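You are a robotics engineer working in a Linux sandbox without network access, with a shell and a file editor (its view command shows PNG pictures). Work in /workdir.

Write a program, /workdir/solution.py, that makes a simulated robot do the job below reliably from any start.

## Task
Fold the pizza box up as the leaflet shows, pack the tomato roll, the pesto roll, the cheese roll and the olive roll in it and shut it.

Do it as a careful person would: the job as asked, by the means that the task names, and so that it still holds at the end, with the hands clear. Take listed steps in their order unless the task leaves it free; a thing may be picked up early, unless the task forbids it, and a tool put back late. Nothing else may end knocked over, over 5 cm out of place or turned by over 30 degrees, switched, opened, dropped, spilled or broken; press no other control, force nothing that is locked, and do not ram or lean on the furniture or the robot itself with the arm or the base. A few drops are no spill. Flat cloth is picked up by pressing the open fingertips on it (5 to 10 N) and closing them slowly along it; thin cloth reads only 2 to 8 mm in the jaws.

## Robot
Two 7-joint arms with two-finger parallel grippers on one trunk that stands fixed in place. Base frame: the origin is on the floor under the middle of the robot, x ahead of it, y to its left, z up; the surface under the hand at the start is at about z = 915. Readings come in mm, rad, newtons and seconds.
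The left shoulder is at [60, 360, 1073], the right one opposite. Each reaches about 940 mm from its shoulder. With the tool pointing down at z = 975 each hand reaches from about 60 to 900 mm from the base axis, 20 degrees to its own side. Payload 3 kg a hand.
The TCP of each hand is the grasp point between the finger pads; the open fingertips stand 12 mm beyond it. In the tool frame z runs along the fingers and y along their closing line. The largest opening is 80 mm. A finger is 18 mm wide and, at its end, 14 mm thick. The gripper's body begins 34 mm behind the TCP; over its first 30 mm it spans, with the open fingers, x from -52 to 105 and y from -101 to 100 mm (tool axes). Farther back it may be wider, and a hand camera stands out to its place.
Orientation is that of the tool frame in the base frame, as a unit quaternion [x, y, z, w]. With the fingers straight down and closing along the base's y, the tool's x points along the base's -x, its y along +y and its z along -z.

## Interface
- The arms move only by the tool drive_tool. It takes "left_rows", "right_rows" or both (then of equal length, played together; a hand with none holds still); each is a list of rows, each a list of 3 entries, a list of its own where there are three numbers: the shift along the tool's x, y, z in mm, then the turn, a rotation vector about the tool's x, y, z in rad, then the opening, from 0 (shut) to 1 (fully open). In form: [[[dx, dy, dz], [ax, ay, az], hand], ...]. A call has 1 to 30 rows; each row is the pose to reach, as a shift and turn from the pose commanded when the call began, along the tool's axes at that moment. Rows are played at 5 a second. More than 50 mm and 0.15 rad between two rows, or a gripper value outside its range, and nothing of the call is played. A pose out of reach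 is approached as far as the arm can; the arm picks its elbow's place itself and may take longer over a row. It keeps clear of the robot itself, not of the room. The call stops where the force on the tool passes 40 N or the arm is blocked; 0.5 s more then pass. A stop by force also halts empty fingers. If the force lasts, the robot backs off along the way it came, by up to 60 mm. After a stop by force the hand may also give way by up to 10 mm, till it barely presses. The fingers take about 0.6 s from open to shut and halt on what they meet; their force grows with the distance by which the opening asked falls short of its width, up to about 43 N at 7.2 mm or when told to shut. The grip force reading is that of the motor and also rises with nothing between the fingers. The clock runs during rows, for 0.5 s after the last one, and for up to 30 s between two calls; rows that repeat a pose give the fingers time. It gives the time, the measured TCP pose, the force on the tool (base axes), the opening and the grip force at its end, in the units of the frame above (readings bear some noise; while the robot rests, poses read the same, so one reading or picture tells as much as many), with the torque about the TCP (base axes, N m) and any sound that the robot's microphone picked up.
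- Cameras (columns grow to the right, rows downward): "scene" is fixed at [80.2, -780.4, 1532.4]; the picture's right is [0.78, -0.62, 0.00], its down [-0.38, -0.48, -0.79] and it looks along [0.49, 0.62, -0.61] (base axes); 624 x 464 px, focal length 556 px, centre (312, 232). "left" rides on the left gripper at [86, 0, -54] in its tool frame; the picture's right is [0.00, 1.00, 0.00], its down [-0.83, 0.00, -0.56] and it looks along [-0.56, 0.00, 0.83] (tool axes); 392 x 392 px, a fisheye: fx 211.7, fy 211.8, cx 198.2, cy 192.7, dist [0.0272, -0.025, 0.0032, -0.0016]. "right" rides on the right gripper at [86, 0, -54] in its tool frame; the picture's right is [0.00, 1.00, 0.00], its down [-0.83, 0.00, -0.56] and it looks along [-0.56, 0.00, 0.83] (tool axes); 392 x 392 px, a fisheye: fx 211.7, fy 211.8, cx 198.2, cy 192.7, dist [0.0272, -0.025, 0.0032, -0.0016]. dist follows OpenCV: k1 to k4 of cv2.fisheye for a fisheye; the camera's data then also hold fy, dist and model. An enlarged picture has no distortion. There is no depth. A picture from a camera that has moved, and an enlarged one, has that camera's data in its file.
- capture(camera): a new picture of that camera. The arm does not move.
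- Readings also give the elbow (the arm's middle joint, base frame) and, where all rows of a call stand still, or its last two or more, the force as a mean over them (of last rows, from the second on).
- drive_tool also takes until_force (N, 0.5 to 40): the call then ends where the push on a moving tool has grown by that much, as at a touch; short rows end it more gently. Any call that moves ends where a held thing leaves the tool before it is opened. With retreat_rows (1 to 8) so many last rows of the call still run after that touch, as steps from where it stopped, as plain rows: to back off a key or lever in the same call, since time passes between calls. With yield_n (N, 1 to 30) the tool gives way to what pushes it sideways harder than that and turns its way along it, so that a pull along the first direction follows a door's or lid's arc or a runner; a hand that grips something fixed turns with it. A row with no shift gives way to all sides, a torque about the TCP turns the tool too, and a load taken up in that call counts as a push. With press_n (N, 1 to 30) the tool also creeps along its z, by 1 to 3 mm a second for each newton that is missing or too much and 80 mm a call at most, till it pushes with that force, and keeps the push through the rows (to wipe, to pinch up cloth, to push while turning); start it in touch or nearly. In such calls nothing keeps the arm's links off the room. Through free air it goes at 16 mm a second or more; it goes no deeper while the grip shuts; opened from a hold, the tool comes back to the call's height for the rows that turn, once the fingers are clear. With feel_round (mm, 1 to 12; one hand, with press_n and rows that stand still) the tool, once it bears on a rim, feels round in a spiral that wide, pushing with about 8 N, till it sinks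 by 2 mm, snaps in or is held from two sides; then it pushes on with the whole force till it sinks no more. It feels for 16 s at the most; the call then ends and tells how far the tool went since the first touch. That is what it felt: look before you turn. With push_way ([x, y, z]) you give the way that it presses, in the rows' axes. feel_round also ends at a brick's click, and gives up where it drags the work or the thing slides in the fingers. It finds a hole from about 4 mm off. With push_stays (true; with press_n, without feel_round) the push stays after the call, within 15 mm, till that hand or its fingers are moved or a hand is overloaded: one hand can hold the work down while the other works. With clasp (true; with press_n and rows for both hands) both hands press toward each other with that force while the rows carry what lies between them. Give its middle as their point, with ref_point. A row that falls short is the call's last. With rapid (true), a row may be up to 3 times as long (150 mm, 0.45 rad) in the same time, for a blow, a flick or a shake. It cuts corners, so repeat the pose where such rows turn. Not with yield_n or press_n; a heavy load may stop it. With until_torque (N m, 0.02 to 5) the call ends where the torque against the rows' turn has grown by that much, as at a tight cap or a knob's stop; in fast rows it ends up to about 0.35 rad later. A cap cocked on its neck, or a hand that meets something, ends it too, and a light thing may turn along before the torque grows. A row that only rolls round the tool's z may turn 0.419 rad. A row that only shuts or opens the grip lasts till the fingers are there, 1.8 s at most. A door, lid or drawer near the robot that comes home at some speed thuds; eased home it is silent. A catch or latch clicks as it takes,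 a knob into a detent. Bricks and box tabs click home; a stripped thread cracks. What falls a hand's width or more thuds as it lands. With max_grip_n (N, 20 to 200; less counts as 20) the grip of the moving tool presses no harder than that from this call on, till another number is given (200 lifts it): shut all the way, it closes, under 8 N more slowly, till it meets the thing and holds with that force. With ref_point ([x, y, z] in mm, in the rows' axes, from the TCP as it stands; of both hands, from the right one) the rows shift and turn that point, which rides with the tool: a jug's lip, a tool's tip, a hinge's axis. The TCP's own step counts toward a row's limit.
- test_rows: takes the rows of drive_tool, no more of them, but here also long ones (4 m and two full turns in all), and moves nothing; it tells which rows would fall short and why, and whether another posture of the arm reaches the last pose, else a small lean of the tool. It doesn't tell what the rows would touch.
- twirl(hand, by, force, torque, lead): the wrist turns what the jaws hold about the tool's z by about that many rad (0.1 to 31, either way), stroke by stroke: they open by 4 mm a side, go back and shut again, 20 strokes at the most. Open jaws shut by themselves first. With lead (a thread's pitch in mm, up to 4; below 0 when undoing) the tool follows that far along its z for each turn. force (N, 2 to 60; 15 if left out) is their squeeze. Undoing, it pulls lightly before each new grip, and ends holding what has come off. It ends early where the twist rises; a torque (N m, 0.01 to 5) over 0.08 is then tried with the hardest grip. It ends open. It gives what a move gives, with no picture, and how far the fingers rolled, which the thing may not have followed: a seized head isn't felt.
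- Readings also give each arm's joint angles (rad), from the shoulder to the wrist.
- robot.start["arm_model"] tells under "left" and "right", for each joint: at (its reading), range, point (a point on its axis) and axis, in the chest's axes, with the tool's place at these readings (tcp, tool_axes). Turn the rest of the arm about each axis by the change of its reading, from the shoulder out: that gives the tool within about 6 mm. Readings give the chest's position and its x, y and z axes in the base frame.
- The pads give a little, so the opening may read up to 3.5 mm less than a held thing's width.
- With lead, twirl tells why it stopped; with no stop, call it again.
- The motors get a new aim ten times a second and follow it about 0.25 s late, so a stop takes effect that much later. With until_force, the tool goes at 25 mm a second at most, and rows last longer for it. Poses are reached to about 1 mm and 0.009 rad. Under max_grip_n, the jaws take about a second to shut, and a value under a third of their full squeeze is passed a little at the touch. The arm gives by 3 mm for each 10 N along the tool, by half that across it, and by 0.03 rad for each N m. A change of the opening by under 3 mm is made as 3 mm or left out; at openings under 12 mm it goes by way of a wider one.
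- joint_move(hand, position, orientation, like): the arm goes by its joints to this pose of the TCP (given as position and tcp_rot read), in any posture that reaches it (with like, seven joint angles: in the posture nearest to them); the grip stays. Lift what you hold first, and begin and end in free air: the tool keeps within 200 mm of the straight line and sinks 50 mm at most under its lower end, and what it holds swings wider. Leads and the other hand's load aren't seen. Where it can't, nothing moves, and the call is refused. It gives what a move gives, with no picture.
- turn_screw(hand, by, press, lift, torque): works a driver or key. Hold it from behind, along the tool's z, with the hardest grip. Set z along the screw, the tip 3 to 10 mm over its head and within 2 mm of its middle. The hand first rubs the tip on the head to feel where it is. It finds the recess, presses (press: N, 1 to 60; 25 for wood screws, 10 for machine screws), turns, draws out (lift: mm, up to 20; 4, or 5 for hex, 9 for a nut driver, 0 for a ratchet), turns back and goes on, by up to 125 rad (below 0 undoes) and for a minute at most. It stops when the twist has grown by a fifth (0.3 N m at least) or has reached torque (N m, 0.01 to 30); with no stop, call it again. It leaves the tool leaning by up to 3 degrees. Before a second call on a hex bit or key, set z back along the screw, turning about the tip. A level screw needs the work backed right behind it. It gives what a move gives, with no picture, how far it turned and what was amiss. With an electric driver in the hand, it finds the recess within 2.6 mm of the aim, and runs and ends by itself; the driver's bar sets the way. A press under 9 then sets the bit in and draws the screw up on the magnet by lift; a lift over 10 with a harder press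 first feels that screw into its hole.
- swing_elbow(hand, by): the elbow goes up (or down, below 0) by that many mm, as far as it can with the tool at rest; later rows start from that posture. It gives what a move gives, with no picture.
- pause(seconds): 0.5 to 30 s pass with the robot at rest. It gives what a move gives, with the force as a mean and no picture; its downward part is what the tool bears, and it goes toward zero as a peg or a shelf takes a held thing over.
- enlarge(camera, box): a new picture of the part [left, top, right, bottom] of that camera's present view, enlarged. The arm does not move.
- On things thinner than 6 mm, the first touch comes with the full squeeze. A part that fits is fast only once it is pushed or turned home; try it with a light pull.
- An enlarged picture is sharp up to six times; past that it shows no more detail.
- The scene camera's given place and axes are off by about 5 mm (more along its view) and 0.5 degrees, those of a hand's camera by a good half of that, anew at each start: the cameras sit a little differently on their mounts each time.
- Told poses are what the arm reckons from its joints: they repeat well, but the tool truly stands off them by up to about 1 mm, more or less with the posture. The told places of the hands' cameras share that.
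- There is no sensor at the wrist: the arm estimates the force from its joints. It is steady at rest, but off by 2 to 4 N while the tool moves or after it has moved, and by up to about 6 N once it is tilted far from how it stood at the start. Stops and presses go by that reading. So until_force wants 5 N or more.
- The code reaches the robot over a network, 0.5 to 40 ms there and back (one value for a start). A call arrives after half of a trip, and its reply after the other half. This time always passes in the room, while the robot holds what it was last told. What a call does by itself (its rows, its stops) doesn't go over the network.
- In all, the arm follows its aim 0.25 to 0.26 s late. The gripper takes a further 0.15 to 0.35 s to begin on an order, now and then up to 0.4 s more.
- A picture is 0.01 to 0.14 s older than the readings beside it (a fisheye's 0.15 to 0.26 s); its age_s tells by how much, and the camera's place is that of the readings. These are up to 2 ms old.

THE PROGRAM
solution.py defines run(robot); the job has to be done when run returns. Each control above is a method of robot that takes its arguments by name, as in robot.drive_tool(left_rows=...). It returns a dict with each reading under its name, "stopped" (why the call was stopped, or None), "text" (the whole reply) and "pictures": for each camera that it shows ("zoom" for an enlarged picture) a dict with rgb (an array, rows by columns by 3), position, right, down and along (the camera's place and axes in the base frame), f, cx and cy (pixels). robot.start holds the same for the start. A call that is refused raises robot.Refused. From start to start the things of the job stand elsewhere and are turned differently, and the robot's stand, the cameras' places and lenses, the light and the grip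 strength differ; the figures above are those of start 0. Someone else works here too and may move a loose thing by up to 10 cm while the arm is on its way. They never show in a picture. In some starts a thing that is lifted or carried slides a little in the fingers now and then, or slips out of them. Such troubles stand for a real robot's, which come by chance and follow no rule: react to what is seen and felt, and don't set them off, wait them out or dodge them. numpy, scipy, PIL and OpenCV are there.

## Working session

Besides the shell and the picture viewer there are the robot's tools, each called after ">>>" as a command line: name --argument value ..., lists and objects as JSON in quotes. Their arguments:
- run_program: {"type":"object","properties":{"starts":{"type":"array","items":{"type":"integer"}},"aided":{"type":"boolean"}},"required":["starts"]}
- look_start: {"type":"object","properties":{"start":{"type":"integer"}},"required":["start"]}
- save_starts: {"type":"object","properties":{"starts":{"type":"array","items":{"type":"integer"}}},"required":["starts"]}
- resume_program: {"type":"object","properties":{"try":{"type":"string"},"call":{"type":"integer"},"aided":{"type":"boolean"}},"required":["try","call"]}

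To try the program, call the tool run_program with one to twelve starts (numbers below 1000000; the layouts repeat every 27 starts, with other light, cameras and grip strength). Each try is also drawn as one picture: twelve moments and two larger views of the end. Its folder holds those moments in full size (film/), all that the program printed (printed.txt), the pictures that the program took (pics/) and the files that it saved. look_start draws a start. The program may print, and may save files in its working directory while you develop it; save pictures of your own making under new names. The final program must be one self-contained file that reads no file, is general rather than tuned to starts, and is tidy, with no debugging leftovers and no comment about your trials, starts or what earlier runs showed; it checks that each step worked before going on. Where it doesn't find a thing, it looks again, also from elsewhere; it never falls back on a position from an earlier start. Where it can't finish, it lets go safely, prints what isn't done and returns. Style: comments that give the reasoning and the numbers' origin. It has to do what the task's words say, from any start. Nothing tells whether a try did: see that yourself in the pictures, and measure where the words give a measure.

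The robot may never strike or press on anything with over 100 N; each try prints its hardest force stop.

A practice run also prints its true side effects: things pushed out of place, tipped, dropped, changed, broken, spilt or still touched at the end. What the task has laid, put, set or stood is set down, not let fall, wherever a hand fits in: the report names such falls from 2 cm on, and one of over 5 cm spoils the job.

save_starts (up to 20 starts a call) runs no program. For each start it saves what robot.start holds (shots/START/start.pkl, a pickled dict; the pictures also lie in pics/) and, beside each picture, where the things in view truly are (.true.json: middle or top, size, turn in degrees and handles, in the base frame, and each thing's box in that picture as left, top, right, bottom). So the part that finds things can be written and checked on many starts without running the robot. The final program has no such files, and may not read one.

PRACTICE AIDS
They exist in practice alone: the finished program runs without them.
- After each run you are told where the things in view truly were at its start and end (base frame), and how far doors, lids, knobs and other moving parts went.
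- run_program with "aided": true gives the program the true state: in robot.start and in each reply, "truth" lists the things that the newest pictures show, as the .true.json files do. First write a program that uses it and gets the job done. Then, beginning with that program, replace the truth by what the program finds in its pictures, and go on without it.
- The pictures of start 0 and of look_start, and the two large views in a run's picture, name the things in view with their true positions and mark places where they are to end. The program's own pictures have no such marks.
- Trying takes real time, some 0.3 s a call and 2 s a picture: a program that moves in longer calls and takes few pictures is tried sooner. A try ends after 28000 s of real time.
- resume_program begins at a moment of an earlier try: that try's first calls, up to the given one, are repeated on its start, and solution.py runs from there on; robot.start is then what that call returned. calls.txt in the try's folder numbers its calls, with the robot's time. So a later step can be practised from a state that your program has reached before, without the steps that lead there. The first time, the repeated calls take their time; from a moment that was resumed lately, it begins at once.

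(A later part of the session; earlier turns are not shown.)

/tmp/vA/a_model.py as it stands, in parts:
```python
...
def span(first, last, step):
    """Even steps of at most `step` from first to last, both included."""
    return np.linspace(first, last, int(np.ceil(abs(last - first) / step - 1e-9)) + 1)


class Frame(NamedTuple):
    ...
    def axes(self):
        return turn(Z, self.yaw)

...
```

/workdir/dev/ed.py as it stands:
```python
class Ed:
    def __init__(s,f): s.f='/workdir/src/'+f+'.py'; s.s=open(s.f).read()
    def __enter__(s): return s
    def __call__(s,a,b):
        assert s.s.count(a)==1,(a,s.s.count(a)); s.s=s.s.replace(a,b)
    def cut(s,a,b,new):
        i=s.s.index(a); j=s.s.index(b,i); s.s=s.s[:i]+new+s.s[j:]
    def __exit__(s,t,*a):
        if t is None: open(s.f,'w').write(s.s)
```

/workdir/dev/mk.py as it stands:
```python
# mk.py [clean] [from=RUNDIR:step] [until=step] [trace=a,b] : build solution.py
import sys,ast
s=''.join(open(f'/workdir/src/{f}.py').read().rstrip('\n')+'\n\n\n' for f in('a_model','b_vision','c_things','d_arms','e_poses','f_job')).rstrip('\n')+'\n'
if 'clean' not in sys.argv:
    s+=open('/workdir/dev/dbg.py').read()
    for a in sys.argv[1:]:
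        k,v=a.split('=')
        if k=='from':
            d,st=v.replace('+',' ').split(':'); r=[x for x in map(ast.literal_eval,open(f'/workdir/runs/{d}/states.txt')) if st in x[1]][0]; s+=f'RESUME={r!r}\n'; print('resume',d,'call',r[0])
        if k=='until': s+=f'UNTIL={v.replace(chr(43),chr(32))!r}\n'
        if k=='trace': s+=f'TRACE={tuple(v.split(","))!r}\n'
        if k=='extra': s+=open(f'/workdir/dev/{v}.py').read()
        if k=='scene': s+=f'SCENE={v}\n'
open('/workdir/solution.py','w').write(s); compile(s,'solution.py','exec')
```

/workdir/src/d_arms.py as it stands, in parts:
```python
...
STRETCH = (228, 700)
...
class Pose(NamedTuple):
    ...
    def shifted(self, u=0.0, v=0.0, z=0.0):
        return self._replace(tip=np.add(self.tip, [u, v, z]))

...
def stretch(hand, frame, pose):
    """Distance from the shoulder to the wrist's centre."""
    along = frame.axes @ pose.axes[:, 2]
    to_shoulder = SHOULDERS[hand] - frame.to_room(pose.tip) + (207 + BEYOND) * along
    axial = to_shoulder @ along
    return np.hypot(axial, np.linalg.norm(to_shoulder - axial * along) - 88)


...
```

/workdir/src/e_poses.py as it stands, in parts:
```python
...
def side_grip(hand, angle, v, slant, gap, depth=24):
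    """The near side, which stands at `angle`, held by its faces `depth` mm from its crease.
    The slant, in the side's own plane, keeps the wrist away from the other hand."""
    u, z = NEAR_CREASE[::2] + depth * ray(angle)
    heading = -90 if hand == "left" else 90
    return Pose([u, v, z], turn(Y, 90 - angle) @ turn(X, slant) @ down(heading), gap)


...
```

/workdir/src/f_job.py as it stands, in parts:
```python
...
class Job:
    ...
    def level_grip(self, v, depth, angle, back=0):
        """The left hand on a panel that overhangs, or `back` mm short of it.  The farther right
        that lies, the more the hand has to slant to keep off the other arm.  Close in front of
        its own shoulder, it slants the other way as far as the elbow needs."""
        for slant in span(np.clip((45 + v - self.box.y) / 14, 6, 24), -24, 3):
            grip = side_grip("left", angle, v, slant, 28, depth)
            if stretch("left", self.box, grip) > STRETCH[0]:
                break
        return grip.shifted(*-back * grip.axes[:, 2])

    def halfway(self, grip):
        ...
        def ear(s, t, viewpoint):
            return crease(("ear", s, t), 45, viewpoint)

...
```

```bash
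cd /workdir && python3 - <<'E'
exec(open('/workdir/dev/ed.py').read())
with Ed('f_job') as e:
    e('''        its own shoulder, it slants the other way as far as the elbow needs."""
        for slant in span(np.clip((45 + v - self.box.y) / 14, 6, 24), -24, 3):
            grip = side_grip("left", angle, v, slant, 28, depth)
            if stretch("left", self.box, grip) > STRETCH[0]:
                break
        return grip.shifted(*-back * grip.axes[:, 2])
''','''        its own shoulder it slants the other way, at most till its body comes to the near ear."""
        for slant in span(np.clip((45 + v - self.box.y) / 14, 6, 24), -9, 3):
            grip = side_grip("left", angle, v, slant, 28, depth)
            way = [grip.shifted(*-short * grip.axes[:, 2]) for short in (back, 56, 0)]
            if min(stretch("left", self.box, pose) for pose in way) > STRETCH[0]:
                break
        return way[0]
''')
E
L="3,120,-100 3,180,-100 3,120,-50 3,180,-50 3,120,0 3,180,0 3,180,50 3,220,50"; for a in $L; do (RB=390 G=10 python3 dev/dry2.py $a 2>&1 | cut -c1-150 > /tmp/dry_$a.txt) & done; wait; for a in $L; do cat /tmp/dry_$a.txt; done; cat dev/dbg.py
```

```text
start 3,120,-100 (521.0, -98.0, -170.0) 285
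   t 608 fronear:50,-94 backear:190,-73 wallover:140,-17 backear:100,-8 backwall:90,-0 nearwing:220,7 theflap:90,7 boxdown:90,-4
start 3,180,-100 (521.0, -38.0, -170.0) 285
   t 603 fronear:50,-56 backear:150,-20 wallover:90,36 backear:90,52 nearwing:190,60 theflap:90,60
start 3,120,-50 (571.0, -98.0, -170.0) 335
   t 598 fronear:50,-94 backear:140,-73 wallover:90,-17 nearwing:180,-8 theflap:90,-8
start 3,180,-50 (571.0, -38.0, -170.0) 335
   t 601 fronear:50,-56 backear:100,-20 wallover:90,-17 backear:90,52 nearwing:140,60 theflap:90,60
start 3,120,0 (621.0, -98.0, -170.0) 385
   t 598 fronear:50,-102 backear:90,-73 backear:90,-8 nearwing:130,-8 theflap:90,-8
start 3,180,0 (621.0, -38.0, -170.0) 385
   fold in the far wing fold_on_lid gap 128 L8R8 r: ERR 3 lim 0.00 j7 low 30  
   t 594 fronear:50,-49 backear:90,-49 backear:90,52
start 3,180,50 (671.0, -38.0, -170.0) 435
   t 594 fronear:50,-49 backear:90,-49 backear:90,52
start 3,220,50 (671.0, 2.0, -170.0) 435
   fold in the far front  fold_far_front_ear gap 102 L8R5 l: lim 0.01 j4 low 127 r: lim 1.07 j4 low 140 stretch 221 
   t 594 fronear:50,-23 backear:90,-23 backear:90,92


# ===== development harness (not part of the program) =====
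import pickle, base64, traceback
np.set_printoptions(precision=1, suppress=True, linewidth=200)
_log = open('log.txt', 'w')
def L(*a):
    _log.write(' '.join(str(x) for x in a) + '\n'); _log.flush()
def _tn(name):
    if isinstance(name, str):
        return 'pizza box ' + {'front': 'front wall', 'top': 'wall top', 'inner': 'inner wall', 'back': 'back wall', 'lid': 'lid', 'flap': 'lid flap'}[name]
    side = 'right' if name[1] == 1 else 'left'
    return f'pizza box {side} ' + ('side' if name[0] == 'side' else 'lid wing' if name[0] == 'wing' else ('back' if name[2] == 1 else 'front') + ' ear')
class Spy:
    def __init__(s, r, n=0):
        s.r = r; s.n = n; s.start = r.start; s.Refused = r.Refused; s.T = {}; s.t = r.start.get('t', 0)
    def __getattr__(s, k):
        def call(**a):
            s.n += 1
            r = getattr(s.r, k)(**a)
            s.t = r.get('t', s.t); s.last = r
            if r.get('truth') and r.get('pictures'): s.T = {t['name']: t for t in r['truth']}
            return r
        return call
    def angles(s):
        sh = lambda n: n[10:].replace('right ', 'N').replace('left ', 'F').replace('lid ', '').replace('front ear', 'fe').replace('back ear', 'be').replace(' wall', '').replace('wall ', '')
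        return ' '.join(f"{sh(n)}={t['now']:.0f}" for n, t in sorted(s.T.items()) if 'now' in t and n.startswith('pizza') and abs(t['now']) > .5)
def _err(job, fr=None):
    b = job.robot.T.get('pizza box'); fr = fr or job.box
    if not b: return ''
    d = fr.from_room([*b['centre'][:2], TABLE])
    return f"true-est u {d[0]:.1f} v {d[1]:.1f} yaw {wrap(b['yaw'] - fr.yaw):.1f} tilt {b['tilt']}"
def _wrap(cls, name, after):
    f = getattr(cls, name)
    def g(s, *a, **k):
        r = f(s, *a, **k); after(s, r, *a, **k); return r
    setattr(cls, name, g)
_fits = []
_fit_box = fit_box
def fit_box(*a, **k):
    f = _fit_box(*a, **k); _fits.append(f); return f
_jfit = Job.fit
def _fit(s, view, anywhere=False):
    _fits.clear(); free = list(s.unsure); other = dict(s.unsure); before = (tuple(s.box), dict(s.angles)); r = _jfit(s, view, anywhere)
    f = next((f for f in _fits if f.frame is s.box), None) or max(_fits, key=lambda f: f.share)
    pickle.dump(dict(lens=dict(view.lens), white=view.white, mount=view.mount.copy(), frame=tuple(f.frame), angles=dict(f.angles), free=free, other=other, before=before, T=s.robot.T), open(f'v{s.robot.n}.pkl', 'wb'))
    sh = lambda k: k if isinstance(k, str) else k[0] + ''.join('+' if x > 0 else '-' for x in k[1:])
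    L(f"  #{s.robot.n} fit {'ok' if r else 'BAD'} {np.array(f.frame)} share {f.share:.2f} doubt {f.doubt:.1f}", *[f"{sh(k)}:{(s.angles if r else f.angles)[k]:.0f}/{s.robot.T.get(_tn(k), {}).get('now', '')}" for k in free], _err(s, f.frame), '|', s.robot.angles())
    return r
Job.fit = _fit
_wrap(Job, 'calibrate', lambda s, r, h, v: L('  calib', h, s.cameras[h].mount, f'share {_fits[-1].share:.2f}', _err(s)))
_wrap(Job, 'measure_room', lambda s, r: L('  room', *[s.counter.to_room([0, s.room[w], 0])[1].round() for w in (FRONT, BACK)], 'counter', np.array(s.counter)))
_wrap(Job, 'slide', lambda s, r, *a, **k: L('  at', np.array(s.box), 'depth', -s.counter.from_room([s.box.x, s.box.y, TABLE])[0].round()))
_wrap(Job, 'count_packed', lambda s, r: L('  packed', np.array(s.packed).tolist(), 'astray', np.array(s.astray).tolist()))
_wrap(Job, 'loose_rolls', lambda s, r: L('  loose', np.round(r).tolist(), 'true', [s.box.from_room(s.robot.T[k + ' roll']['centre']).round().tolist() for k in FILLINGS if k + ' roll' in s.robot.T]))
_print = print
def print(*a):
    L('!!', *a); _print(' '.join(map(str, a))[:170])
_mv = Arms.move; _jl = open('joints.txt', 'w')
def _move(s, frame, **k):
    hs = [h for h in SHOULDERS if h in k]; aim = {h: k[h][-1] for h in hs}
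    who = [f for f in traceback.extract_stack() if f.name not in ('move', '_move')][-1]
    try: return _mv(s, frame, **k)
    finally:
        r = s.reading; o = []
        for h in hs:
            m = frame.from_room(s.measured(h, 0).tip)
            o.append(f"{h[0].upper()} {m} e {m - aim[h].tip} F {frame.axes.T @ r[h + '_ft_force']} w {r[h + '_gripper_width']} g {r[h + '_grip_force']}")
        x = [l for l in r['text'].split('\n') if l.startswith('heard') or 'reach' in l]
        L(f"    {'M' if x else 'm'}{s.robot.n} {who.name}:{who.lineno} t{r['t']:.0f}", *o, ('STOP ' + r['stopped'][:110]) if r['stopped'] else '', x or '')
        _jl.write(f"{s.robot.n} {who.name}:{who.lineno} " + ' '.join(f"{h[0].upper()} q {np.array(r[h + '_joint angles'])} el {np.round(r[h + '_elbow']).astype(int)}" for h in SHOULDERS) + '\n'); _jl.flush()
        if TRACE and who.name in TRACE:
            s.robot.capture(camera='scene'); L('      >', s.robot.angles())
Arms.move = _move
TRACE = (); RESUME = None; UNTIL = None; SCENE = False
_att = Job.attempt; _steps = Job.steps; _init = Job.__init__; _sf = open('states.txt', 'w')
class _Until(Exception): pass
def _attempt(job, title, action, check):
    st = {k: (tuple(v) if isinstance(v, Frame) else v) for k, v in job.__dict__.items() if k in ('box', 'counter', 'angles', 'unsure', 'room', 'holder', 'packed', 'astray')}
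    st['cameras'] = {h: tuple(c) for h, c in job.cameras.items()}
    st['aim'] = {h: tuple(p) for h, p in job.arms.aim.items()}; st['clicks'] = job.arms.clicks
    st['start'] = {k: v for k, v in job.robot.start.items() if k.endswith(('_position', '_tcp_rot', 'angles'))}
    _sf.write(repr((job.robot.n, title, base64.b64encode(pickle.dumps(st)).decode())) + '\n'); _sf.flush()
    if UNTIL and UNTIL in title: raise _Until
    L(f'== {title} call {job.robot.n} t {job.robot.t:.0f}')
    _att(job, title, action, check)
    if SCENE: job.robot.capture(camera='scene'); L('  end', job.robot.angles(), _err(job))
def _jsteps(job):
    st = _steps(job)
    return st[[s[0] for s in st].index(RESUME[1]):] if RESUME else st
def _jinit(job, robot):
    _init(job, robot)
    if RESUME:
        st = pickle.loads(base64.b64decode(RESUME[2])); robot.start.update(st.pop('start'))
        job.arms.reading = robot.last; job.arms.aim = {h: Pose(*p) for h, p in st.pop('aim').items()}; job.arms.clicks = st.pop('clicks')
        job.__dict__.update(st); job.unsure = {k: job.angles[k] for k in job.unsure}; job.cameras = {h: Camera(*c) for h, c in job.cameras.items()}; job.box = Frame(*job.box); job.counter = job.counter and Frame(*job.counter)
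Job.attempt = _attempt; Job.steps = _jsteps; Job.__init__ = _jinit
_run = run; _spy = []
def run(robot):
    spy = Spy(robot, RESUME[0] if RESUME else 0); _spy[:] = [spy]
    if RESUME:
        spy.start = dict(spy.pause(seconds=0.5)); spy.start['pictures'] = {h: {'rgb': np.zeros((392, 392, 3))} for h in SHOULDERS}
    try: _run(spy)
    except _Until: pass
    except Exception as e:
        print('CRASH', repr(e)[:120], [f'{f.name}:{f.lineno}' for f in traceback.extract_tb(e.__traceback__)][-4:]); L(traceback.format_exc())
    spy.capture(camera='scene'); L('  end t', spy.t, spy.angles())
_fr = find_rolls
def find_rolls(view, frame, around, reach):
    r = _fr(view, frame, around, reach)
    if reach == 90: L('  near rolls', np.round([x.spot - around for x in r]).tolist(), 'true', [np.round(frame.from_room(t['centre'])[:2] - around, 1).tolist() for n, t in _spy[0].T.items() if n.endswith(' roll') and np.abs(frame.from_room(t['centre'])[:2] - around).max() < 20])
    return r
```

```bash
cd /workdir && cat > dev/neg.py <<'E'
_lg = Job.level_grip
def _neg(s, v, depth, angle, back=0):
    if v > -100: return _lg(s, v, depth, angle, back)
    g = side_grip("left", angle, v, -9, 28, depth); return g.shifted(*-back * g.axes[:, 2])
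Job.level_grip = _neg
E
python3 dev/mk.py extra=neg until=near+front+ear
```

```text
(no output)
```

>>> run_program --starts '[4,19]' --aided true

```text
start 4: the program ran to its end; ended at 210 s after 114 calls; force stops 0; side effects: pizza box right side is still touched; picture: runs/099_start4/film.png
truly, at the start (base frame, mm): pizza box middle [625.0, -111.0, 916.0], turned -178.0 degrees; tomato roll middle [627.0, 179.0, 929.0], turned -91.0 degrees; pizza box inside top [625.0, -113.0, 918.0], turned -178.0 degrees; pesto roll middle [628.0, 263.0, 929.0], turned -21.0 degrees; cheese roll middle [543.0, 180.0, 929.0], turned 49.0 degrees; olive roll middle [544.0, 264.0, 929.0], turned 119.0 degrees; toaster lever middle [836.0, 190.0, 1041.0], slid to -0.0 (shut 0.0, open 76.0); kitchen scale tare button middle [726.0, 327.0, 934.0], slid to -0.0 (shut 0.0, open 2.0); pizza box right side middle [514.0, -114.0, 916.0], turned to 0.0 degrees (shut 90.0, open 0.0); small baking tin middle [585.0, 222.0, 920.0], turned -91.0 degrees; toaster browning dial middle [727.0, 160.0, 953.0], turned to 100.0 degrees (shut 0.0, open 250.0); pizza box right front ear middle [510.0, 3.0, 916.0], turned to -0.0 degrees (shut 90.0, open 0.0); pizza box right back ear middle [518.0, -230.0, 916.0], turned to 0.0 degrees (shut 90.0, open 0.0); toaster middle [867.0, 190.0, 1010.0], turned -90.0 degrees; pizza box front wall middle [621.0, 5.0, 916.0], turned to -0.0 degrees (shut 90.0, open 0.0); kitchen scale middle [810.0, 385.0, 924.0], turned -88.0 degrees
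truly, at the end (base frame, mm): pizza box middle [529.0, -111.0, 919.0], turned 180.0 degrees; tomato roll middle [627.0, 179.0, 929.0], turned -91.0 degrees; pizza box inside top [529.0, -113.0, 921.0], turned 180.0 degrees; pesto roll middle [628.0, 263.0, 929.0], turned -21.0 degrees; cheese roll middle [543.0, 180.0, 929.0], turned 49.0 degrees; pizza box right front ear middle [438.0, 7.0, 946.0], turned to -0.0 degrees (shut 90.0, open 0.0); pizza box right side middle [438.0, -111.0, 946.0], turned to 77.6 degrees (shut 90.0, open 0.0); pizza box front wall middle [529.0, 4.0, 919.0], turned to 0.1 degrees (shut 90.0, open 0.0); pizza box wall top middle [529.0, 32.0, 919.0], turned to -0.0 degrees (shut 90.0, open 0.0); pizza box inner wall middle [530.0, 59.0, 919.0], turned to 0.0 degrees (shut 90.0, open 0.0); pizza box left front ear middle [596.0, -17.0, 948.0], turned to 76.1 degrees (shut 90.0, open 0.0); pizza box right back ear middle [461.0, -210.0, 950.0], turned to 65.4 degrees (shut 90.0, open 0.0); pizza box left back ear middle [599.0, -211.0, 947.0], turned to 65.2 degrees (shut 90.0, open 0.0); pizza box lid middle [527.0, -338.0, 919.0], turned to -0.0 degrees (shut 90.0, open 0.0); pizza box back wall middle [528.0, -227.0, 919.0], turned to 0.0 degrees (shut 90.0, open 0.0); pizza box left lid wing middle [628.0, -341.0, 921.0], turned to 14.5 degrees (shut 90.0, open 0.0)
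truly, parts that move: toaster lever slides from 0 (shut) to 76 (open) mm: -0 at the start, -0 to -0 on the way, -0 at the end; kitchen scale tare button slides from 0 (shut) to 2 (open) mm: -0 at the start, -0 to -0 on the way, -0 at the end; pizza box right side turns from 90 (shut) to 0 (open) degrees: 0 at the start, -0.2 to 100.1 on the way, 77.6 at the end; toaster browning dial turns from 0 (shut) to 250 (open) degrees: 100 at the start, 100 to 100 on the way, 100 at the end; pizza box right front ear turns from 90 (shut) to 0 (open) degrees: -0 at the start, -0 to -0 on the way, -0 at the end; pizza box right back ear turns from 90 (shut) to 0 (open) degrees: 0 at the start, 0 to 118 on the way, 65.4 at the end; pizza box front wall turns from 90 (shut) to 0 (open) degrees: -0 at the start, -0 to 0.2 on the way, 0.1 at the end; pizza box wall top turns from 90 (shut) to 0 (open) degrees: -0 at the start, -0 to -0 on the way, -0 at the end

start 19: the program ran to its end; ended at 215 s after 113 calls; force stops 0; side effects: pizza box right side is still touched; picture: runs/099_start19/film.png
truly, at the start (base frame, mm): pizza box middle [682.0, -88.0, 916.0], turned -178.0 degrees; tomato roll middle [673.0, 309.0, 929.0], turned -2.0 degrees; pizza box inside top [682.0, -90.0, 918.0], turned -178.0 degrees; pesto roll middle [589.0, 311.0, 929.0], turned 68.0 degrees; cheese roll middle [671.0, 225.0, 929.0], turned 138.0 degrees; olive roll middle [587.0, 227.0, 929.0], turned -152.0 degrees; pizza box right side middle [571.0, -92.0, 916.0], turned to 0.0 degrees (shut 90.0, open 0.0); pizza box right front ear middle [567.0, 25.0, 916.0], turned to -0.0 degrees (shut 90.0, open 0.0); pizza box right back ear middle [576.0, -207.0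, 916.0], turned to 0.0 degrees (shut 90.0, open 0.0); pizza box front wall middle [678.0, 28.0, 916.0], turned to -0.0 degrees (shut 90.0, open 0.0); pizza box back wall middle [686.0, -204.0, 916.0], turned to -0.0 degrees (shut 90.0, open 0.0); pizza box wall top middle [676.0, 55.0, 916.0], turned to -0.0 degrees (shut 90.0, open 0.0); pizza box inner wall middle [675.0, 82.0, 916.0], turned to 0.0 degrees (shut 90.0, open 0.0); pizza box left side middle [793.0, -84.0, 916.0], turned to 0.0 degrees (shut 90.0, open 0.0); small baking tin middle [630.0, 268.0, 920.0], turned -2.0 degrees; pizza box left front ear middle [788.0, 34.0, 916.0], turned to -0.0 degrees (shut 90.0, open 0.0)
truly, at the end (base frame, mm): pizza box middle [569.0, -83.0, 919.0], turned -179.0 degrees; tomato roll middle [673.0, 309.0, 929.0], turned -2.0 degrees; pizza box inside top [569.0, -85.0, 921.0], turned -179.0 degrees; cheese roll middle [671.0, 225.0, 929.0], turned 138.0 degrees; olive roll middle [587.0, 227.0, 929.0], turned -152.0 degrees; pizza box right front ear middle [476.0, 33.0, 945.0], turned to -0.0 degrees (shut 90.0, open 0.0); pizza box right side middle [478.0, -85.0, 945.0], turned to 77.9 degrees (shut 90.0, open 0.0); pizza box front wall middle [567.0, 33.0, 919.0], turned to 0.2 degrees (shut 90.0, open 0.0); pizza box wall top middle [566.0, 60.0, 919.0], turned to -0.1 degrees (shut 90.0, open 0.0); pizza box inner wall middle [566.0, 87.0, 919.0], turned to -0.2 degrees (shut 90.0, open 0.0); pizza box left front ear middle [634.0, 15.0, 947.0], turned to 72.8 degrees (shut 90.0, open 0.0); pizza box right back ear middle [505.0, -183.0, 950.0], turned to 67.8 degrees (shut 90.0, open 0.0); pizza box left back ear middle [641.0, -181.0, 946.0], turned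 to 66.3 degrees (shut 90.0, open 0.0); pizza box lid middle [574.0, -309.0, 919.0], turned to -0.0 degrees (shut 90.0, open 0.0); pizza box back wall middle [572.0, -199.0, 919.0], turned to 0.0 degrees (shut 90.0, open 0.0); pizza box left lid wing middle [674.0, -310.0, 921.0], turned to 14.0 degrees (shut 90.0, open 0.0)
truly, parts that move: pizza box right side turns from 90 (shut) to 0 (open) degrees: 0 at the start, -0.2 to 100.8 on the way, 77.9 at the end; pizza box right front ear turns from 90 (shut) to 0 (open) degrees: -0 at the start, -0 to -0 on the way, -0 at the end; pizza box right back ear turns from 90 (shut) to 0 (open) degrees: 0 at the start, 0 to 121.9 on the way, 67.8 at the end; pizza box front wall turns from 90 (shut) to 0 (open) degrees: -0 at the start, -0 to 0.2 on the way, 0.2 at the end; pizza box back wall turns from 90 (shut) to 0 (open) degrees: -0 at the start, -0 to 6.8 on the way, 0 at the end; pizza box wall top turns from 90 (shut) to 0 (open) degrees: -0 at the start, -0.1 to -0 on the way, -0.1 at the end; pizza box inner wall turns from 90 (shut) to 0 (open) degrees: 0 at the start, -0.2 to 0 on the way, -0.2 at the end; pizza box left side turns from 90 (shut) to 0 (open) degrees: 0 at the start, 0 to 136.6 on the way, 75.5 at the end
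```

```bash
cd /workdir && grep -A14 'far front' runs/099_start4/log.txt | cut -c1-170 | tail -9; cp -r src bak/src_100 && python3 dev/mk.py clean && awk 'length>100' solution.py; wc -l solution.py; cp solution.py bak/solution_100_clean.py; grep -n -i -E 'open\(|truth|pickle|debug|start [0-9]|run [0-9]' solution.py; python3 -m pyflakes solution.py 2>&1 | head
```

```text
    m79 let_go:1089 t147 L [126.8 -67.4  80. ] e [-0.5  0.2 -1. ] F [ 1.  -1.4 -2.7] w 56.1 g 0.0  
    m80 come_level:1110 t149 L [ 180.2 -170.4  199.5] e [ 0.2 -0.4 -0.5] F [ 0.9 -0.8 -2.7] w 28.2 g 0.1  
    m82 come_level:1110 t152 L [ 117.9 -167.4    1.3] e [ 0.1 -0.2 -0.2] F [ 0.8 -2.3 -3.2] w 28.2 g 0.1  
    m84 look:936 t154 R [-74.7  67.4 160. ] e [-0.2  0.4  1. ] F [-0.4  0.5 -1.5] w 79.5 g 0.0  
  #85 fit ok [ 489.1 -112.   179.6] share 0.79 doubt 0.5 side+:56/56.7 true-est u 5.1 v -1.0 yaw 0.4 tilt 0 | Fbe=66 Fwing=15 Fside=73 Nside=57
    m86 fold_far_front_ear:1269 t156 L [  62.8 -176.3    0.9] e [ 0.3 -0.3 -0.6] F [ 2.8 -1.3 -4. ] w 28.2 g 0.0  
    m87 grasp:1074 t158 L [  63.  -176.3    1.1] e [ 0.5 -0.3 -0.4] F [ 2.1 -2.7 -2.9] w 2.7 g 28.2  
    m88 push_ear:1241 t161 R [ -65.8 -123.9   15.1] e [-0.   0.1  0.9] F [ 0.9 -0.4 -0.6] w 79.5 g 0.1  
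    m90 push_ear:1242 t168 R [-56.1 -31.5  16. ] e [-0.1  0.1  1. ] F [ 0.8 -1.9 -1.3] w 79.8 g 0.6  
1762 solution.py
python3.13: No module named pyflakes
```

>>> run_program --starts '[702186,88018,391472,82680,985260,235910,512711,741926,255516,956989,208687,546102]'

```text
start 702186: the program ran to its end; ended at 727 s after 394 calls; force stops 0; side effects: none; picture: runs/100_start702186/film.png
truly, at the start (base frame, mm): pizza box middle [708.0, -196.0, 916.0], turned -175.0 degrees; tomato roll middle [711.0, 208.0, 929.0], turned 98.0 degrees; pizza box inside top [708.0, -197.0, 918.0], turned -175.0 degrees; pesto roll middle [723.0, 125.0, 929.0], turned 168.0 degrees; cheese roll middle [794.0, 220.0, 929.0], turned -122.0 degrees; olive roll middle [806.0, 137.0, 929.0], turned -52.0 degrees; pizza box right side middle [598.0, -205.0, 916.0], turned to 0.0 degrees (shut 90.0, open 0.0); pizza box right front ear middle [588.0, -88.0, 916.0], turned to -0.0 degrees (shut 90.0, open 0.0); pizza box right back ear middle [608.0, -320.0, 916.0], turned to 0.0 degrees (shut 90.0, open 0.0); pizza box front wall middle [698.0, -80.0, 916.0], turned to -0.0 degrees (shut 90.0, open 0.0); pizza box wall top middle [696.0, -53.0, 916.0], turned to -0.0 degrees (shut 90.0, open 0.0); pizza box back wall middle [718.0, -311.0, 916.0], turned to -0.0 degrees (shut 90.0, open 0.0); pizza box inner wall middle [694.0, -26.0, 916.0], turned to 0.0 degrees (shut 90.0, open 0.0); pizza box left side middle [818.0, -186.0, 916.0], turned to 0.0 degrees (shut 90.0, open 0.0); pizza box left front ear middle [808.0, -69.0, 916.0], turned to -0.0 degrees (shut 90.0, open 0.0); pizza box right lid wing middle [627.0, -433.0, 916.0], turned to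 0.0 degrees (shut 90.0, open 0.0)
truly, at the end (base frame, mm): pizza box middle [687.0, -77.0, 916.0], turned 178.0 degrees; olive roll middle [720.0, -114.0, 928.0], turned -5.0 degrees; pizza box wall top middle [690.0, 11.0, 965.0], turned to 88.3 degrees (shut 90.0, open 0.0); pizza box front wall middle [690.0, 15.0, 941.0], turned to 89.4 degrees (shut 90.0, open 0.0); pizza box inner wall middle [689.0, 8.0, 941.0], turned to 90.9 degrees (shut 90.0, open 0.0); pizza box lid middle [687.0, -84.0, 963.0], turned to 93.3 degrees (shut 90.0, open 0.0); small baking tin middle [759.0, 172.0, 920.0], turned 98.0 degrees; pizza box right lid wing middle [604.0, -79.0, 945.0], turned to 88.0 degrees (shut 90.0, open 0.0); pizza box right side middle [600.0, -75.0, 941.0], turned to 89.3 degrees (shut 90.0, open 0.0); pizza box back wall middle [684.0, -170.0, 941.0], turned to 87.4 degrees (shut 90.0, open 0.0); pizza box left lid wing middle [769.0, -84.0, 945.0], turned to 90.5 degrees (shut 90.0, open 0.0); pizza box left side middle [774.0, -80.0, 941.0], turned to 89.3 degrees (shut 90.0, open 0.0); toaster browning dial middle [877.0, 160.0, 953.0], turned to 100.0 degrees (shut 0.0, open 250.0); toaster lever middle [986.0, 190.0, 1041.0], slid to -0.0 (shut 0.0, open 76.0); kitchen scale tare button middle [876.0, 327.0, 934.0], slid to -0.0 (shut 0.0, open 2.0); toaster middle [1017.0, 190.0, 1010.0], turned -90.0 degrees
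truly, parts that move: pizza box right side turns from 90 (shut) to 0 (open) degrees: 0 at the start, -0.7 to 100.9 on the way, 89.3 at the end; pizza box right front ear turns from 90 (shut) to 0 (open) degrees: -0 at the start, -0 to 127.4 on the way, 89.6 at the end; pizza box right back ear turns from 90 (shut) to 0 (open) degrees: 0 at the start, 0 to 152.9 on the way, 89.5 at the end; pizza box front wall turns from 90 (shut) to 0 (open) degrees: -0 at the start, -0 to 90.6 on the way, 89.4 at the end; pizza box wall top turns from 90 (shut) to 0 (open) degrees: -0 at the start, -0 to 98.1 on the way, 88.3 at the end; pizza box back wall turns from 90 (shut) to 0 (open) degrees: -0 at the start, -5.2 to 90.5 on the way, 87.4 at the end; pizza box inner wall turns from 90 (shut) to 0 (open) degrees: 0 at the start, -0.1 to 107.2 on the way, 90.9 at the end; pizza box left side turns from 90 (shut) to 0 (open) degrees: 0 at the start, 0 to 136.2 on the way, 89.3 at the end
The box is folded, packed and shut.

start 88018: the program ran to its end; ended at 736 s after 402 calls; force stops 0; side effects: none; picture: runs/100_start88018/film.png
truly, at the start (base frame, mm): pizza box middle [606.0, -256.0, 916.0], turned -170.0 degrees; tomato roll middle [643.0, 18.0, 929.0], turned -93.0 degrees; pizza box inside top [607.0, -258.0, 918.0], turned -170.0 degrees; pesto roll middle [648.0, 102.0, 929.0], turned -23.0 degrees; cheese roll middle [559.0, 23.0, 929.0], turned 47.0 degrees; olive roll middle [564.0, 107.0, 929.0], turned 117.0 degrees; pizza box right side middle [497.0, -275.0, 916.0], turned to 0.0 degrees (shut 90.0, open 0.0); kitchen scale tare button middle [776.0, 227.0, 934.0], slid to -0.0 (shut 0.0, open 2.0); pizza box right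 front ear middle [478.0, -159.0, 916.0], turned to -0.0 degrees (shut 90.0, open 0.0); pizza box front wall middle [587.0, -142.0, 916.0], turned to -0.0 degrees (shut 90.0, open 0.0); small baking tin middle [604.0, 63.0, 920.0], turned -93.0 degrees; pizza box right back ear middle [517.0, -388.0, 916.0], turned to 0.0 degrees (shut 90.0, open 0.0); pizza box wall top middle [582.0, -115.0, 916.0], turned to -0.0 degrees (shut 90.0, open 0.0); pizza box back wall middle [626.0, -370.0, 916.0], turned to -0.0 degrees (shut 90.0, open 0.0); toaster browning dial middle [777.0, 60.0, 953.0], turned to 100.0 degrees (shut 0.0, open 250.0); toaster lever middle [886.0, 90.0, 1041.0], slid to -0.0 (shut 0.0, open 76.0)
truly, at the end (base frame, mm): pizza box middle [587.0, -177.0, 916.0], turned 179.0 degrees; pizza box inside top [587.0, -179.0, 918.0], turned 179.0 degrees; olive roll middle [618.0, -213.0, 928.0], turned 161.0 degrees; pizza box wall top middle [588.0, -89.0, 965.0], turned to 88.5 degrees (shut 90.0, open 0.0); pizza box front wall middle [588.0, -85.0, 941.0], turned to 89.4 degrees (shut 90.0, open 0.0); pizza box inner wall middle [588.0, -92.0, 941.0], turned to 90.7 degrees (shut 90.0, open 0.0); small baking tin middle [604.0, 63.0, 920.0], turned -93.0 degrees; pizza box lid middle [587.0, -184.0, 963.0], turned to 93.7 degrees (shut 90.0, open 0.0); pizza box right lid wing middle [505.0, -180.0, 944.0], turned to 91.1 degrees (shut 90.0, open 0.0); pizza box right side middle [500.0, -176.0, 941.0], turned to 89.4 degrees (shut 90.0, open 0.0); pizza box back wall middle [586.0, -270.0, 941.0], turned to 87.4 degrees (shut 90.0, open 0.0); pizza box left side middle [674.0, -178.0, 941.0], turned to 89.4 degrees (shut 90.0, open 0.0); pizza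 box left back ear middle [646.0, -266.0, 941.0], turned to 89.5 degrees (shut 90.0, open 0.0); toaster browning dial middle [777.0, 60.0, 953.0], turned to 100.0 degrees (shut 0.0, open 250.0); toaster cancel button middle [780.0, 120.0, 953.0], slid to -0.0 (shut 0.0, open 2.0); toaster lever middle [886.0, 90.0, 1041.0], slid to -0.0 (shut 0.0, open 76.0)
truly, parts that move: pizza box right side turns from 90 (shut) to 0 (open) degrees: 0 at the start, 0 to 100.7 on the way, 89.4 at the end; kitchen scale tare button slides from 0 (shut) to 2 (open) mm: -0 at the start, -0 to -0 on the way, -0 at the end; pizza box right front ear turns from 90 (shut) to 0 (open) degrees: -0 at the start, -0 to 124.2 on the way, 89.6 at the end; pizza box front wall turns from 90 (shut) to 0 (open) degrees: -0 at the start, -0.1 to 90.6 on the way, 89.4 at the end; pizza box right back ear turns from 90 (shut) to 0 (open) degrees: 0 at the start, 0 to 151.2 on the way, 89.5 at the end; pizza box wall top turns from 90 (shut) to 0 (open) degrees: -0 at the start, -0.1 to 98.1 on the way, 88.5 at the end; pizza box back wall turns from 90 (shut) to 0 (open) degrees: -0 at the start, -4.3 to 90.5 on the way, 87.4 at the end; toaster browning dial turns from 0 (shut) to 250 (open) degrees: 100 at the start, 100 to 100 on the way, 100 at the end
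pack the pesto roll: the roll is no longer where it was
The box is folded, packed and shut.

start 391472: the program ran to its end; ended at 768 s after 416 calls; force stops 0; side effects: none; picture: runs/100_start391472/film.png
truly, at the start (base frame, mm): pizza box middle [722.0, -220.0, 916.0], turned -160.0 degrees; tomato roll middle [687.0, 174.0, 929.0], turned 73.0 degrees; pizza box inside top [722.0, -222.0, 918.0], turned -160.0 degrees; pesto roll middle [661.0, 94.0, 929.0], turned 143.0 degrees; cheese roll middle [767.0, 149.0, 929.0], turned -147.0 degrees; olive roll middle [742.0, 69.0, 929.0], turned -77.0 degrees; pizza box right front ear middle [577.0, -148.0, 916.0], turned to -0.0 degrees (shut 90.0, open 0.0); pizza box right side middle [618.0, -258.0, 916.0], turned to 0.0 degrees (shut 90.0, open 0.0); small baking tin middle [714.0, 122.0, 920.0], turned 73.0 degrees; pizza box right back ear middle [658.0, -366.0, 916.0], turned to 0.0 degrees (shut 90.0, open 0.0); pizza box front wall middle [682.0, -111.0, 916.0], turned to -0.0 degrees (shut 90.0, open 0.0); pizza box wall top middle [672.0, -86.0, 916.0], turned to -0.0 degrees (shut 90.0, open 0.0); pizza box inner wall middle [663.0, -60.0, 916.0], turned to 0.0 degrees (shut 90.0, open 0.0); kitchen scale tare button middle [876.0, 277.0, 934.0], slid to -0.0 (shut 0.0, open 2.0); toaster browning dial middle [877.0, 110.0, 953.0], turned to 100.0 degrees (shut 0.0, open 250.0); pizza box back wall middle [761.0, -329.0, 916.0], turned to -0.0 degrees (shut 90.0, open 0.0)
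truly, at the end (base frame, mm): pizza box middle [690.0, -133.0, 916.0], turned 178.0 degrees; pizza box inside top [690.0, -135.0, 918.0], turned 178.0 degrees; pesto roll middle [724.0, -173.0, 928.0], turned -174.0 degrees; cheese roll middle [726.0, -105.0, 928.0], turned 166.0 degrees; olive roll middle [660.0, -100.0, 928.0], turned -34.0 degrees; pizza box wall top middle [693.0, -45.0, 965.0], turned to 87.6 degrees (shut 90.0, open 0.0); pizza box front wall middle [693.0, -42.0, 941.0], turned to 89.4 degrees (shut 90.0, open 0.0); pizza box inner wall middle [693.0, -49.0, 941.0], turned to 91.6 degrees (shut 90.0, open 0.0); small baking tin middle [714.0, 122.0, 920.0], turned 73.0 degrees; pizza box lid middle [690.0, -141.0, 964.0], turned to 93.1 degrees (shut 90.0, open 0.0); pizza box right lid wing middle [608.0, -135.0, 945.0], turned to 89.4 degrees (shut 90.0, open 0.0); pizza box right side middle [603.0, -130.0, 941.0], turned to 89.3 degrees (shut 90.0, open 0.0); pizza box back wall middle [687.0, -226.0, 941.0], turned to 87.4 degrees (shut 90.0, open 0.0); pizza box left side middle [777.0, -136.0, 941.0], turned to 89.3 degrees (shut 90.0, open 0.0); toaster browning dial middle [877.0, 110.0, 953.0], turned to 100.0 degrees (shut 0.0, open 250.0); toaster cancel button middle [880.0, 170.0, 953.0], slid to -0.0 (shut 0.0, open 2.0)
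truly, parts that move: pizza box right front ear turns from 90 (shut) to 0 (open) degrees: -0 at the start, -0 to 128.1 on the way, 89.6 at the end; pizza box right side turns from 90 (shut) to 0 (open) degrees: 0 at the start, -0.5 to 99.7 on the way, 89.3 at the end; pizza box right back ear turns from 90 (shut) to 0 (open) degrees: 0 at the start, 0 to 150.6 on the way, 89.5 at the end; pizza box front wall turns from 90 (shut) to 0 (open) degrees: -0 at the start, -0 to 90.6 on the way, 89.4 at the end; pizza box wall top turns from 90 (shut) to 0 (open) degrees: -0 at the start, -0.2 to 97.6 on the way, 87.6 at the end; pizza box inner wall turns from 90 (shut) to 0 (open) degrees: 0 at the start, -0.3 to 109 on the way, 91.6 at the end; kitchen scale tare button slides from 0 (shut) to 2 (open) mm: -0 at the start, -0 to -0 on the way, -0 at the end; toaster browning dial turns from 0 (shut) to 250 (open) degrees: 100 at the start, 100 to 100 on the way, 100 at the end
The box is folded, packed and shut.

start 82680: the program ran to its end; ended at 762 s after 414 calls; force stops 0; side effects: none; picture: runs/100_start82680/film.png
truly, at the start (base frame, mm): pizza box middle [534.0, -223.0, 916.0], turned 176.0 degrees; tomato roll middle [368.0, 130.0, 929.0], turned -180.0 degrees; pizza box inside top [534.0, -224.0, 918.0], turned 176.0 degrees; pesto roll middle [452.0, 131.0, 929.0], turned -110.0 degrees; cheese roll middle [368.0, 214.0, 929.0], turned -40.0 degrees; olive roll middle [452.0, 215.0, 929.0], turned 30.0 degrees; toaster lever middle [686.0, 90.0, 1041.0], slid to -0.0 (shut 0.0, open 76.0); pizza box front wall middle [542.0, -107.0, 916.0], turned to -0.0 degrees (shut 90.0, open 0.0); kitchen scale tare button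 middle [576.0, 227.0, 934.0], slid to -0.0 (shut 0.0, open 2.0); pizza box wall top middle [544.0, -80.0, 916.0], turned to -0.0 degrees (shut 90.0, open 0.0); kettle lid middle [711.0, 529.0, 1130.0], turned to -0.0 degrees (shut 0.0, open 82.0); pizza box right side middle [423.0, -214.0, 916.0], turned to 0.0 degrees (shut 90.0, open 0.0); pizza box inner wall middle [547.0, -53.0, 916.0], turned to 0.0 degrees (shut 90.0, open 0.0); pizza box right front ear middle [432.0, -97.0, 916.0], turned to -0.0 degrees (shut 90.0, open 0.0); pizza box left side middle [644.0, -231.0, 916.0], turned to 0.0 degrees (shut 90.0, open 0.0); pizza box left front ear middle [653.0, -114.0, 916.0], turned to -0.0 degrees (shut 90.0, open 0.0)
truly, at the end (base frame, mm): pizza box inside top [386.0, -206.0, 918.0], turned -179.0 degrees; olive roll middle [354.0, -169.0, 928.0], turned 74.0 degrees; pizza box wall top middle [385.0, -116.0, 965.0], turned to 88.0 degrees (shut 90.0, open 0.0); pizza box front wall middle [385.0, -113.0, 941.0], turned to 89.4 degrees (shut 90.0, open 0.0); pizza box inner wall middle [385.0, -120.0, 941.0], turned to 91.1 degrees (shut 90.0, open 0.0); pizza box lid middle [386.0, -212.0, 963.0], turned to 93.7 degrees (shut 90.0, open 0.0); pizza box right lid wing middle [304.0, -210.0, 944.0], turned to 89.5 degrees (shut 90.0, open 0.0); pizza box right side middle [299.0, -206.0, 941.0], turned to 89.4 degrees (shut 90.0, open 0.0); pizza box back wall middle [387.0, -297.0, 941.0], turned to 87.4 degrees (shut 90.0, open 0.0); pizza box left side middle [473.0, -204.0, 941.0], turned to 89.4 degrees (shut 90.0, open 0.0); toaster browning dial middle [577.0, 60.0, 953.0], turned to 100.0 degrees (shut 0.0, open 250.0); small baking tin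 middle [410.0, 172.0, 920.0], turned -180.0 degrees; toaster cancel button middle [580.0, 120.0, 953.0], slid to -0.0 (shut 0.0, open 2.0); toaster lever middle [686.0, 90.0, 1041.0], slid to -0.0 (shut 0.0, open 76.0); kitchen scale tare button middle [576.0, 227.0, 934.0], slid to -0.0 (shut 0.0, open 2.0); toaster middle [717.0, 90.0, 1010.0], turned -90.0 degrees
truly, parts that move: toaster lever slides from 0 (shut) to 76 (open) mm: -0 at the start, -0 to -0 on the way, -0 at the end; pizza box front wall turns from 90 (shut) to 0 (open) degrees: -0 at the start, -0.2 to 90.6 on the way, 89.4 at the end; kitchen scale tare button slides from 0 (shut) to 2 (open) mm: -0 at the start, -0 to -0 on the way, -0 at the end; pizza box wall top turns from 90 (shut) to 0 (open) degrees: -0 at the start, -0 to 98.4 on the way, 88 at the end; kettle lid turns from 0 (shut) to 82 (open) degrees: -0 at the start, -0 to -0 on the way, -0 at the end; pizza box right side turns from 90 (shut) to 0 (open) degrees: 0 at the start, 0 to 101.3 on the way, 89.4 at the end; pizza box inner wall turns from 90 (shut) to 0 (open) degrees: 0 at the start, 0 to 107.3 on the way, 91.1 at the end; pizza box right front ear turns from 90 (shut) to 0 (open) degrees: -0 at the start, -0 to 128.3 on the way, 89.6 at the end
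pack the tomato roll: the roll is no longer where it was
The box is folded, packed and shut.

start 985260: the program ran to its end; ended at 749 s after 400 calls; force stops 0; side effects: none; picture: runs/100_start985260/film.png
truly, at the start (base frame, mm): pizza box middle [621.0, -218.0, 916.0], turned -170.0 degrees; tomato roll middle [484.0, 189.0, 929.0], turned 70.0 degrees; pizza box inside top [621.0, -220.0, 918.0], turned -170.0 degrees; pesto roll middle [455.0, 110.0, 929.0], turned 140.0 degrees; cheese roll middle [563.0, 160.0, 929.0], turned -150.0 degrees; olive roll middle [534.0, 81.0, 929.0], turned -80.0 degrees; kitchen scale tare button middle [676.0, 227.0, 934.0], slid to -0.0 (shut 0.0, open 2.0); pizza box back wall middle [641.0, -332.0, 916.0], turned to -0.0 degrees (shut 90.0, open 0.0); toaster cancel button middle [680.0, 120.0, 953.0], slid to -0.0 (shut 0.0, open 2.0); toaster lever middle [786.0, 90.0, 1041.0], slid to -0.0 (shut 0.0, open 76.0); pizza box right back ear middle [533.0, -351.0, 916.0], turned to 0.0 degrees (shut 90.0, open 0.0); kitchen scale middle [760.0, 285.0, 924.0], turned -88.0 degrees; kettle lid middle [811.0, 530.0, 1130.0], turned to -0.0 degrees (shut 0.0, open 82.0); pizza box right side middle [512.0, -238.0, 916.0], turned to 0.0 degrees (shut 90.0, open 0.0); pizza box lid middle [661.0, -441.0, 916.0], turned to 0.0 degrees (shut 90.0, open 0.0); pizza box left back ear middle [750.0, -312.0, 916.0], turned to 0.0 degrees (shut 90.0, open 0.0)
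truly, at the end (base frame, mm): pizza box middle [476.0, -217.0, 916.0], turned 179.0 degrees; pizza box inside top [476.0, -219.0, 918.0], turned 179.0 degrees; olive roll middle [447.0, -181.0, 928.0], turned -38.0 degrees; pizza box wall top middle [477.0, -129.0, 965.0], turned to 87.0 degrees (shut 90.0, open 0.0); pizza box front wall middle [477.0, -126.0, 941.0], turned to 89.4 degrees (shut 90.0, open 0.0); pizza box inner wall middle [477.0, -133.0, 941.0], turned to 92.1 degrees (shut 90.0, open 0.0); pizza box lid flap middle [477.0, -137.0, 942.0], turned to 86.2 degrees (shut 90.0, open 0.0); pizza box lid middle [476.0, -224.0, 963.0], turned to 93.5 degrees (shut 90.0, open 0.0); pizza box right lid wing middle [394.0, -220.0, 944.0], turned to 91.2 degrees (shut 90.0, open 0.0); pizza box right side middle [389.0, -216.0, 941.0], turned to 89.3 degrees (shut 90.0, open 0.0); pizza box back wall middle [474.0, -310.0, 941.0], turned to 87.4 degrees (shut 90.0, open 0.0); pizza box left side middle [563.0, -219.0, 941.0], turned to 89.4 degrees (shut 90.0, open 0.0); small baking tin middle [509.0, 135.0, 920.0], turned 70.0 degrees; toaster browning dial middle [677.0, 60.0, 953.0], turned to 100.0 degrees (shut 0.0, open 250.0); toaster lever middle [786.0, 90.0, 1041.0], slid to -0.0 (shut 0.0, open 76.0); toaster middle [817.0, 90.0, 1010.0], turned -90.0 degrees
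truly, parts that move: kitchen scale tare button slides from 0 (shut) to 2 (open) mm: -0 at the start, -0 to -0 on the way, -0 at the end; pizza box back wall turns from 90 (shut) to 0 (open) degrees: -0 at the start, -2.7 to 90.5 on the way, 87.4 at the end; toaster cancel button slides from 0 (shut) to 2 (open) mm: -0 at the start, -0 to -0 on the way, -0 at the end; toaster lever slides from 0 (shut) to 76 (open) mm: -0 at the start, -0 to -0 on the way, -0 at the end; pizza box right back ear turns from 90 (shut) to 0 (open) degrees: 0 at the start, 0 to 152.5 on the way, 89.6 at the end; kettle lid turns from 0 (shut) to 82 (open) degrees: -0 at the start, -0 to -0 on the way, -0 at the end; pizza box right side turns from 90 (shut) to 0 (open) degrees: 0 at the start, -0.2 to 100.4 on the way, 89.3 at the end; pizza box lid turns from 90 (shut) to 0 (open) degrees: 0 at the start, -3.5 to 93.5 on the way, 93.5 at the end
The box is folded, packed and shut.

start 235910: the program ran to its end; ended at 783 s after 417 calls; force stops 0; side effects: none; picture: runs/100_start235910/film.png
truly, at the start (base frame, mm): pizza box middle [605.0, -180.0, 916.0], turned -166.0 degrees; tomato roll middle [585.0, 200.0, 929.0], turned -109.0 degrees; pizza box inside top [605.0, -182.0, 918.0], turned -166.0 degrees; pesto roll middle [612.0, 279.0, 929.0], turned -39.0 degrees; cheese roll middle [506.0, 227.0, 929.0], turned 31.0 degrees; olive roll middle [533.0, 306.0, 929.0], turned 101.0 degrees; small baking tin middle [559.0, 253.0, 920.0], turned -109.0 degrees; pizza box right front ear middle [469.0, -92.0, 916.0], turned to -0.0 degrees (shut 90.0, open 0.0); kitchen scale tare button middle [726.0, 327.0, 934.0], slid to -0.0 (shut 0.0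, open 2.0); pizza box right side middle [497.0, -206.0, 916.0], turned to 0.0 degrees (shut 90.0, open 0.0); pizza box front wall middle [577.0, -68.0, 916.0], turned to -0.0 degrees (shut 90.0, open 0.0); pizza box wall top middle [571.0, -41.0, 916.0], turned to -0.0 degrees (shut 90.0, open 0.0); pizza box inner wall middle [564.0, -15.0, 916.0], turned to 0.0 degrees (shut 90.0, open 0.0); toaster browning dial middle [727.0, 160.0, 953.0], turned to 100.0 degrees (shut 0.0, open 250.0); toaster lever middle [836.0, 190.0, 1041.0], slid to -0.0 (shut 0.0, open 76.0); pizza box right back ear middle [525.0, -318.0, 916.0], turned to 0.0 degrees (shut 90.0, open 0.0)
truly, at the end (base frame, mm): pizza box inside top [539.0, -110.0, 918.0], turned -178.0 degrees; olive roll middle [505.0, -75.0, 928.0], turned 145.0 degrees; pizza box lid middle [539.0, -116.0, 963.0], turned to 93.4 degrees (shut 90.0, open 0.0); pizza box right lid wing middle [457.0, -115.0, 945.0], turned to 89.6 degrees (shut 90.0, open 0.0); pizza box right side middle [452.0, -111.0, 941.0], turned to 89.3 degrees (shut 90.0, open 0.0); pizza box back wall middle [542.0, -201.0, 941.0], turned to 87.4 degrees (shut 90.0, open 0.0); pizza box wall top middle [536.0, -20.0, 965.0], turned to 86.4 degrees (shut 90.0, open 0.0); pizza box inner wall middle [536.0, -24.0, 941.0], turned to 92.8 degrees (shut 90.0, open 0.0); pizza box left side middle [626.0, -106.0, 941.0], turned to 89.3 degrees (shut 90.0, open 0.0); pizza box front wall middle [536.0, -17.0, 941.0], turned to 89.4 degrees (shut 90.0, open 0.0); small baking tin middle [559.0, 253.0, 920.0], turned -109.0 degrees; kitchen scale tare button middle [726.0, 327.0, 934.0], slid to -0.0 (shut 0.0, open 2.0); toaster cancel button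 middle [730.0, 220.0, 953.0], slid to -0.0 (shut 0.0, open 2.0); toaster browning dial middle [727.0, 160.0, 953.0], turned to 100.0 degrees (shut 0.0, open 250.0); kettle switch middle [763.0, 578.0, 953.0], turned to 0.0 degrees (shut 0.0, open 14.0)
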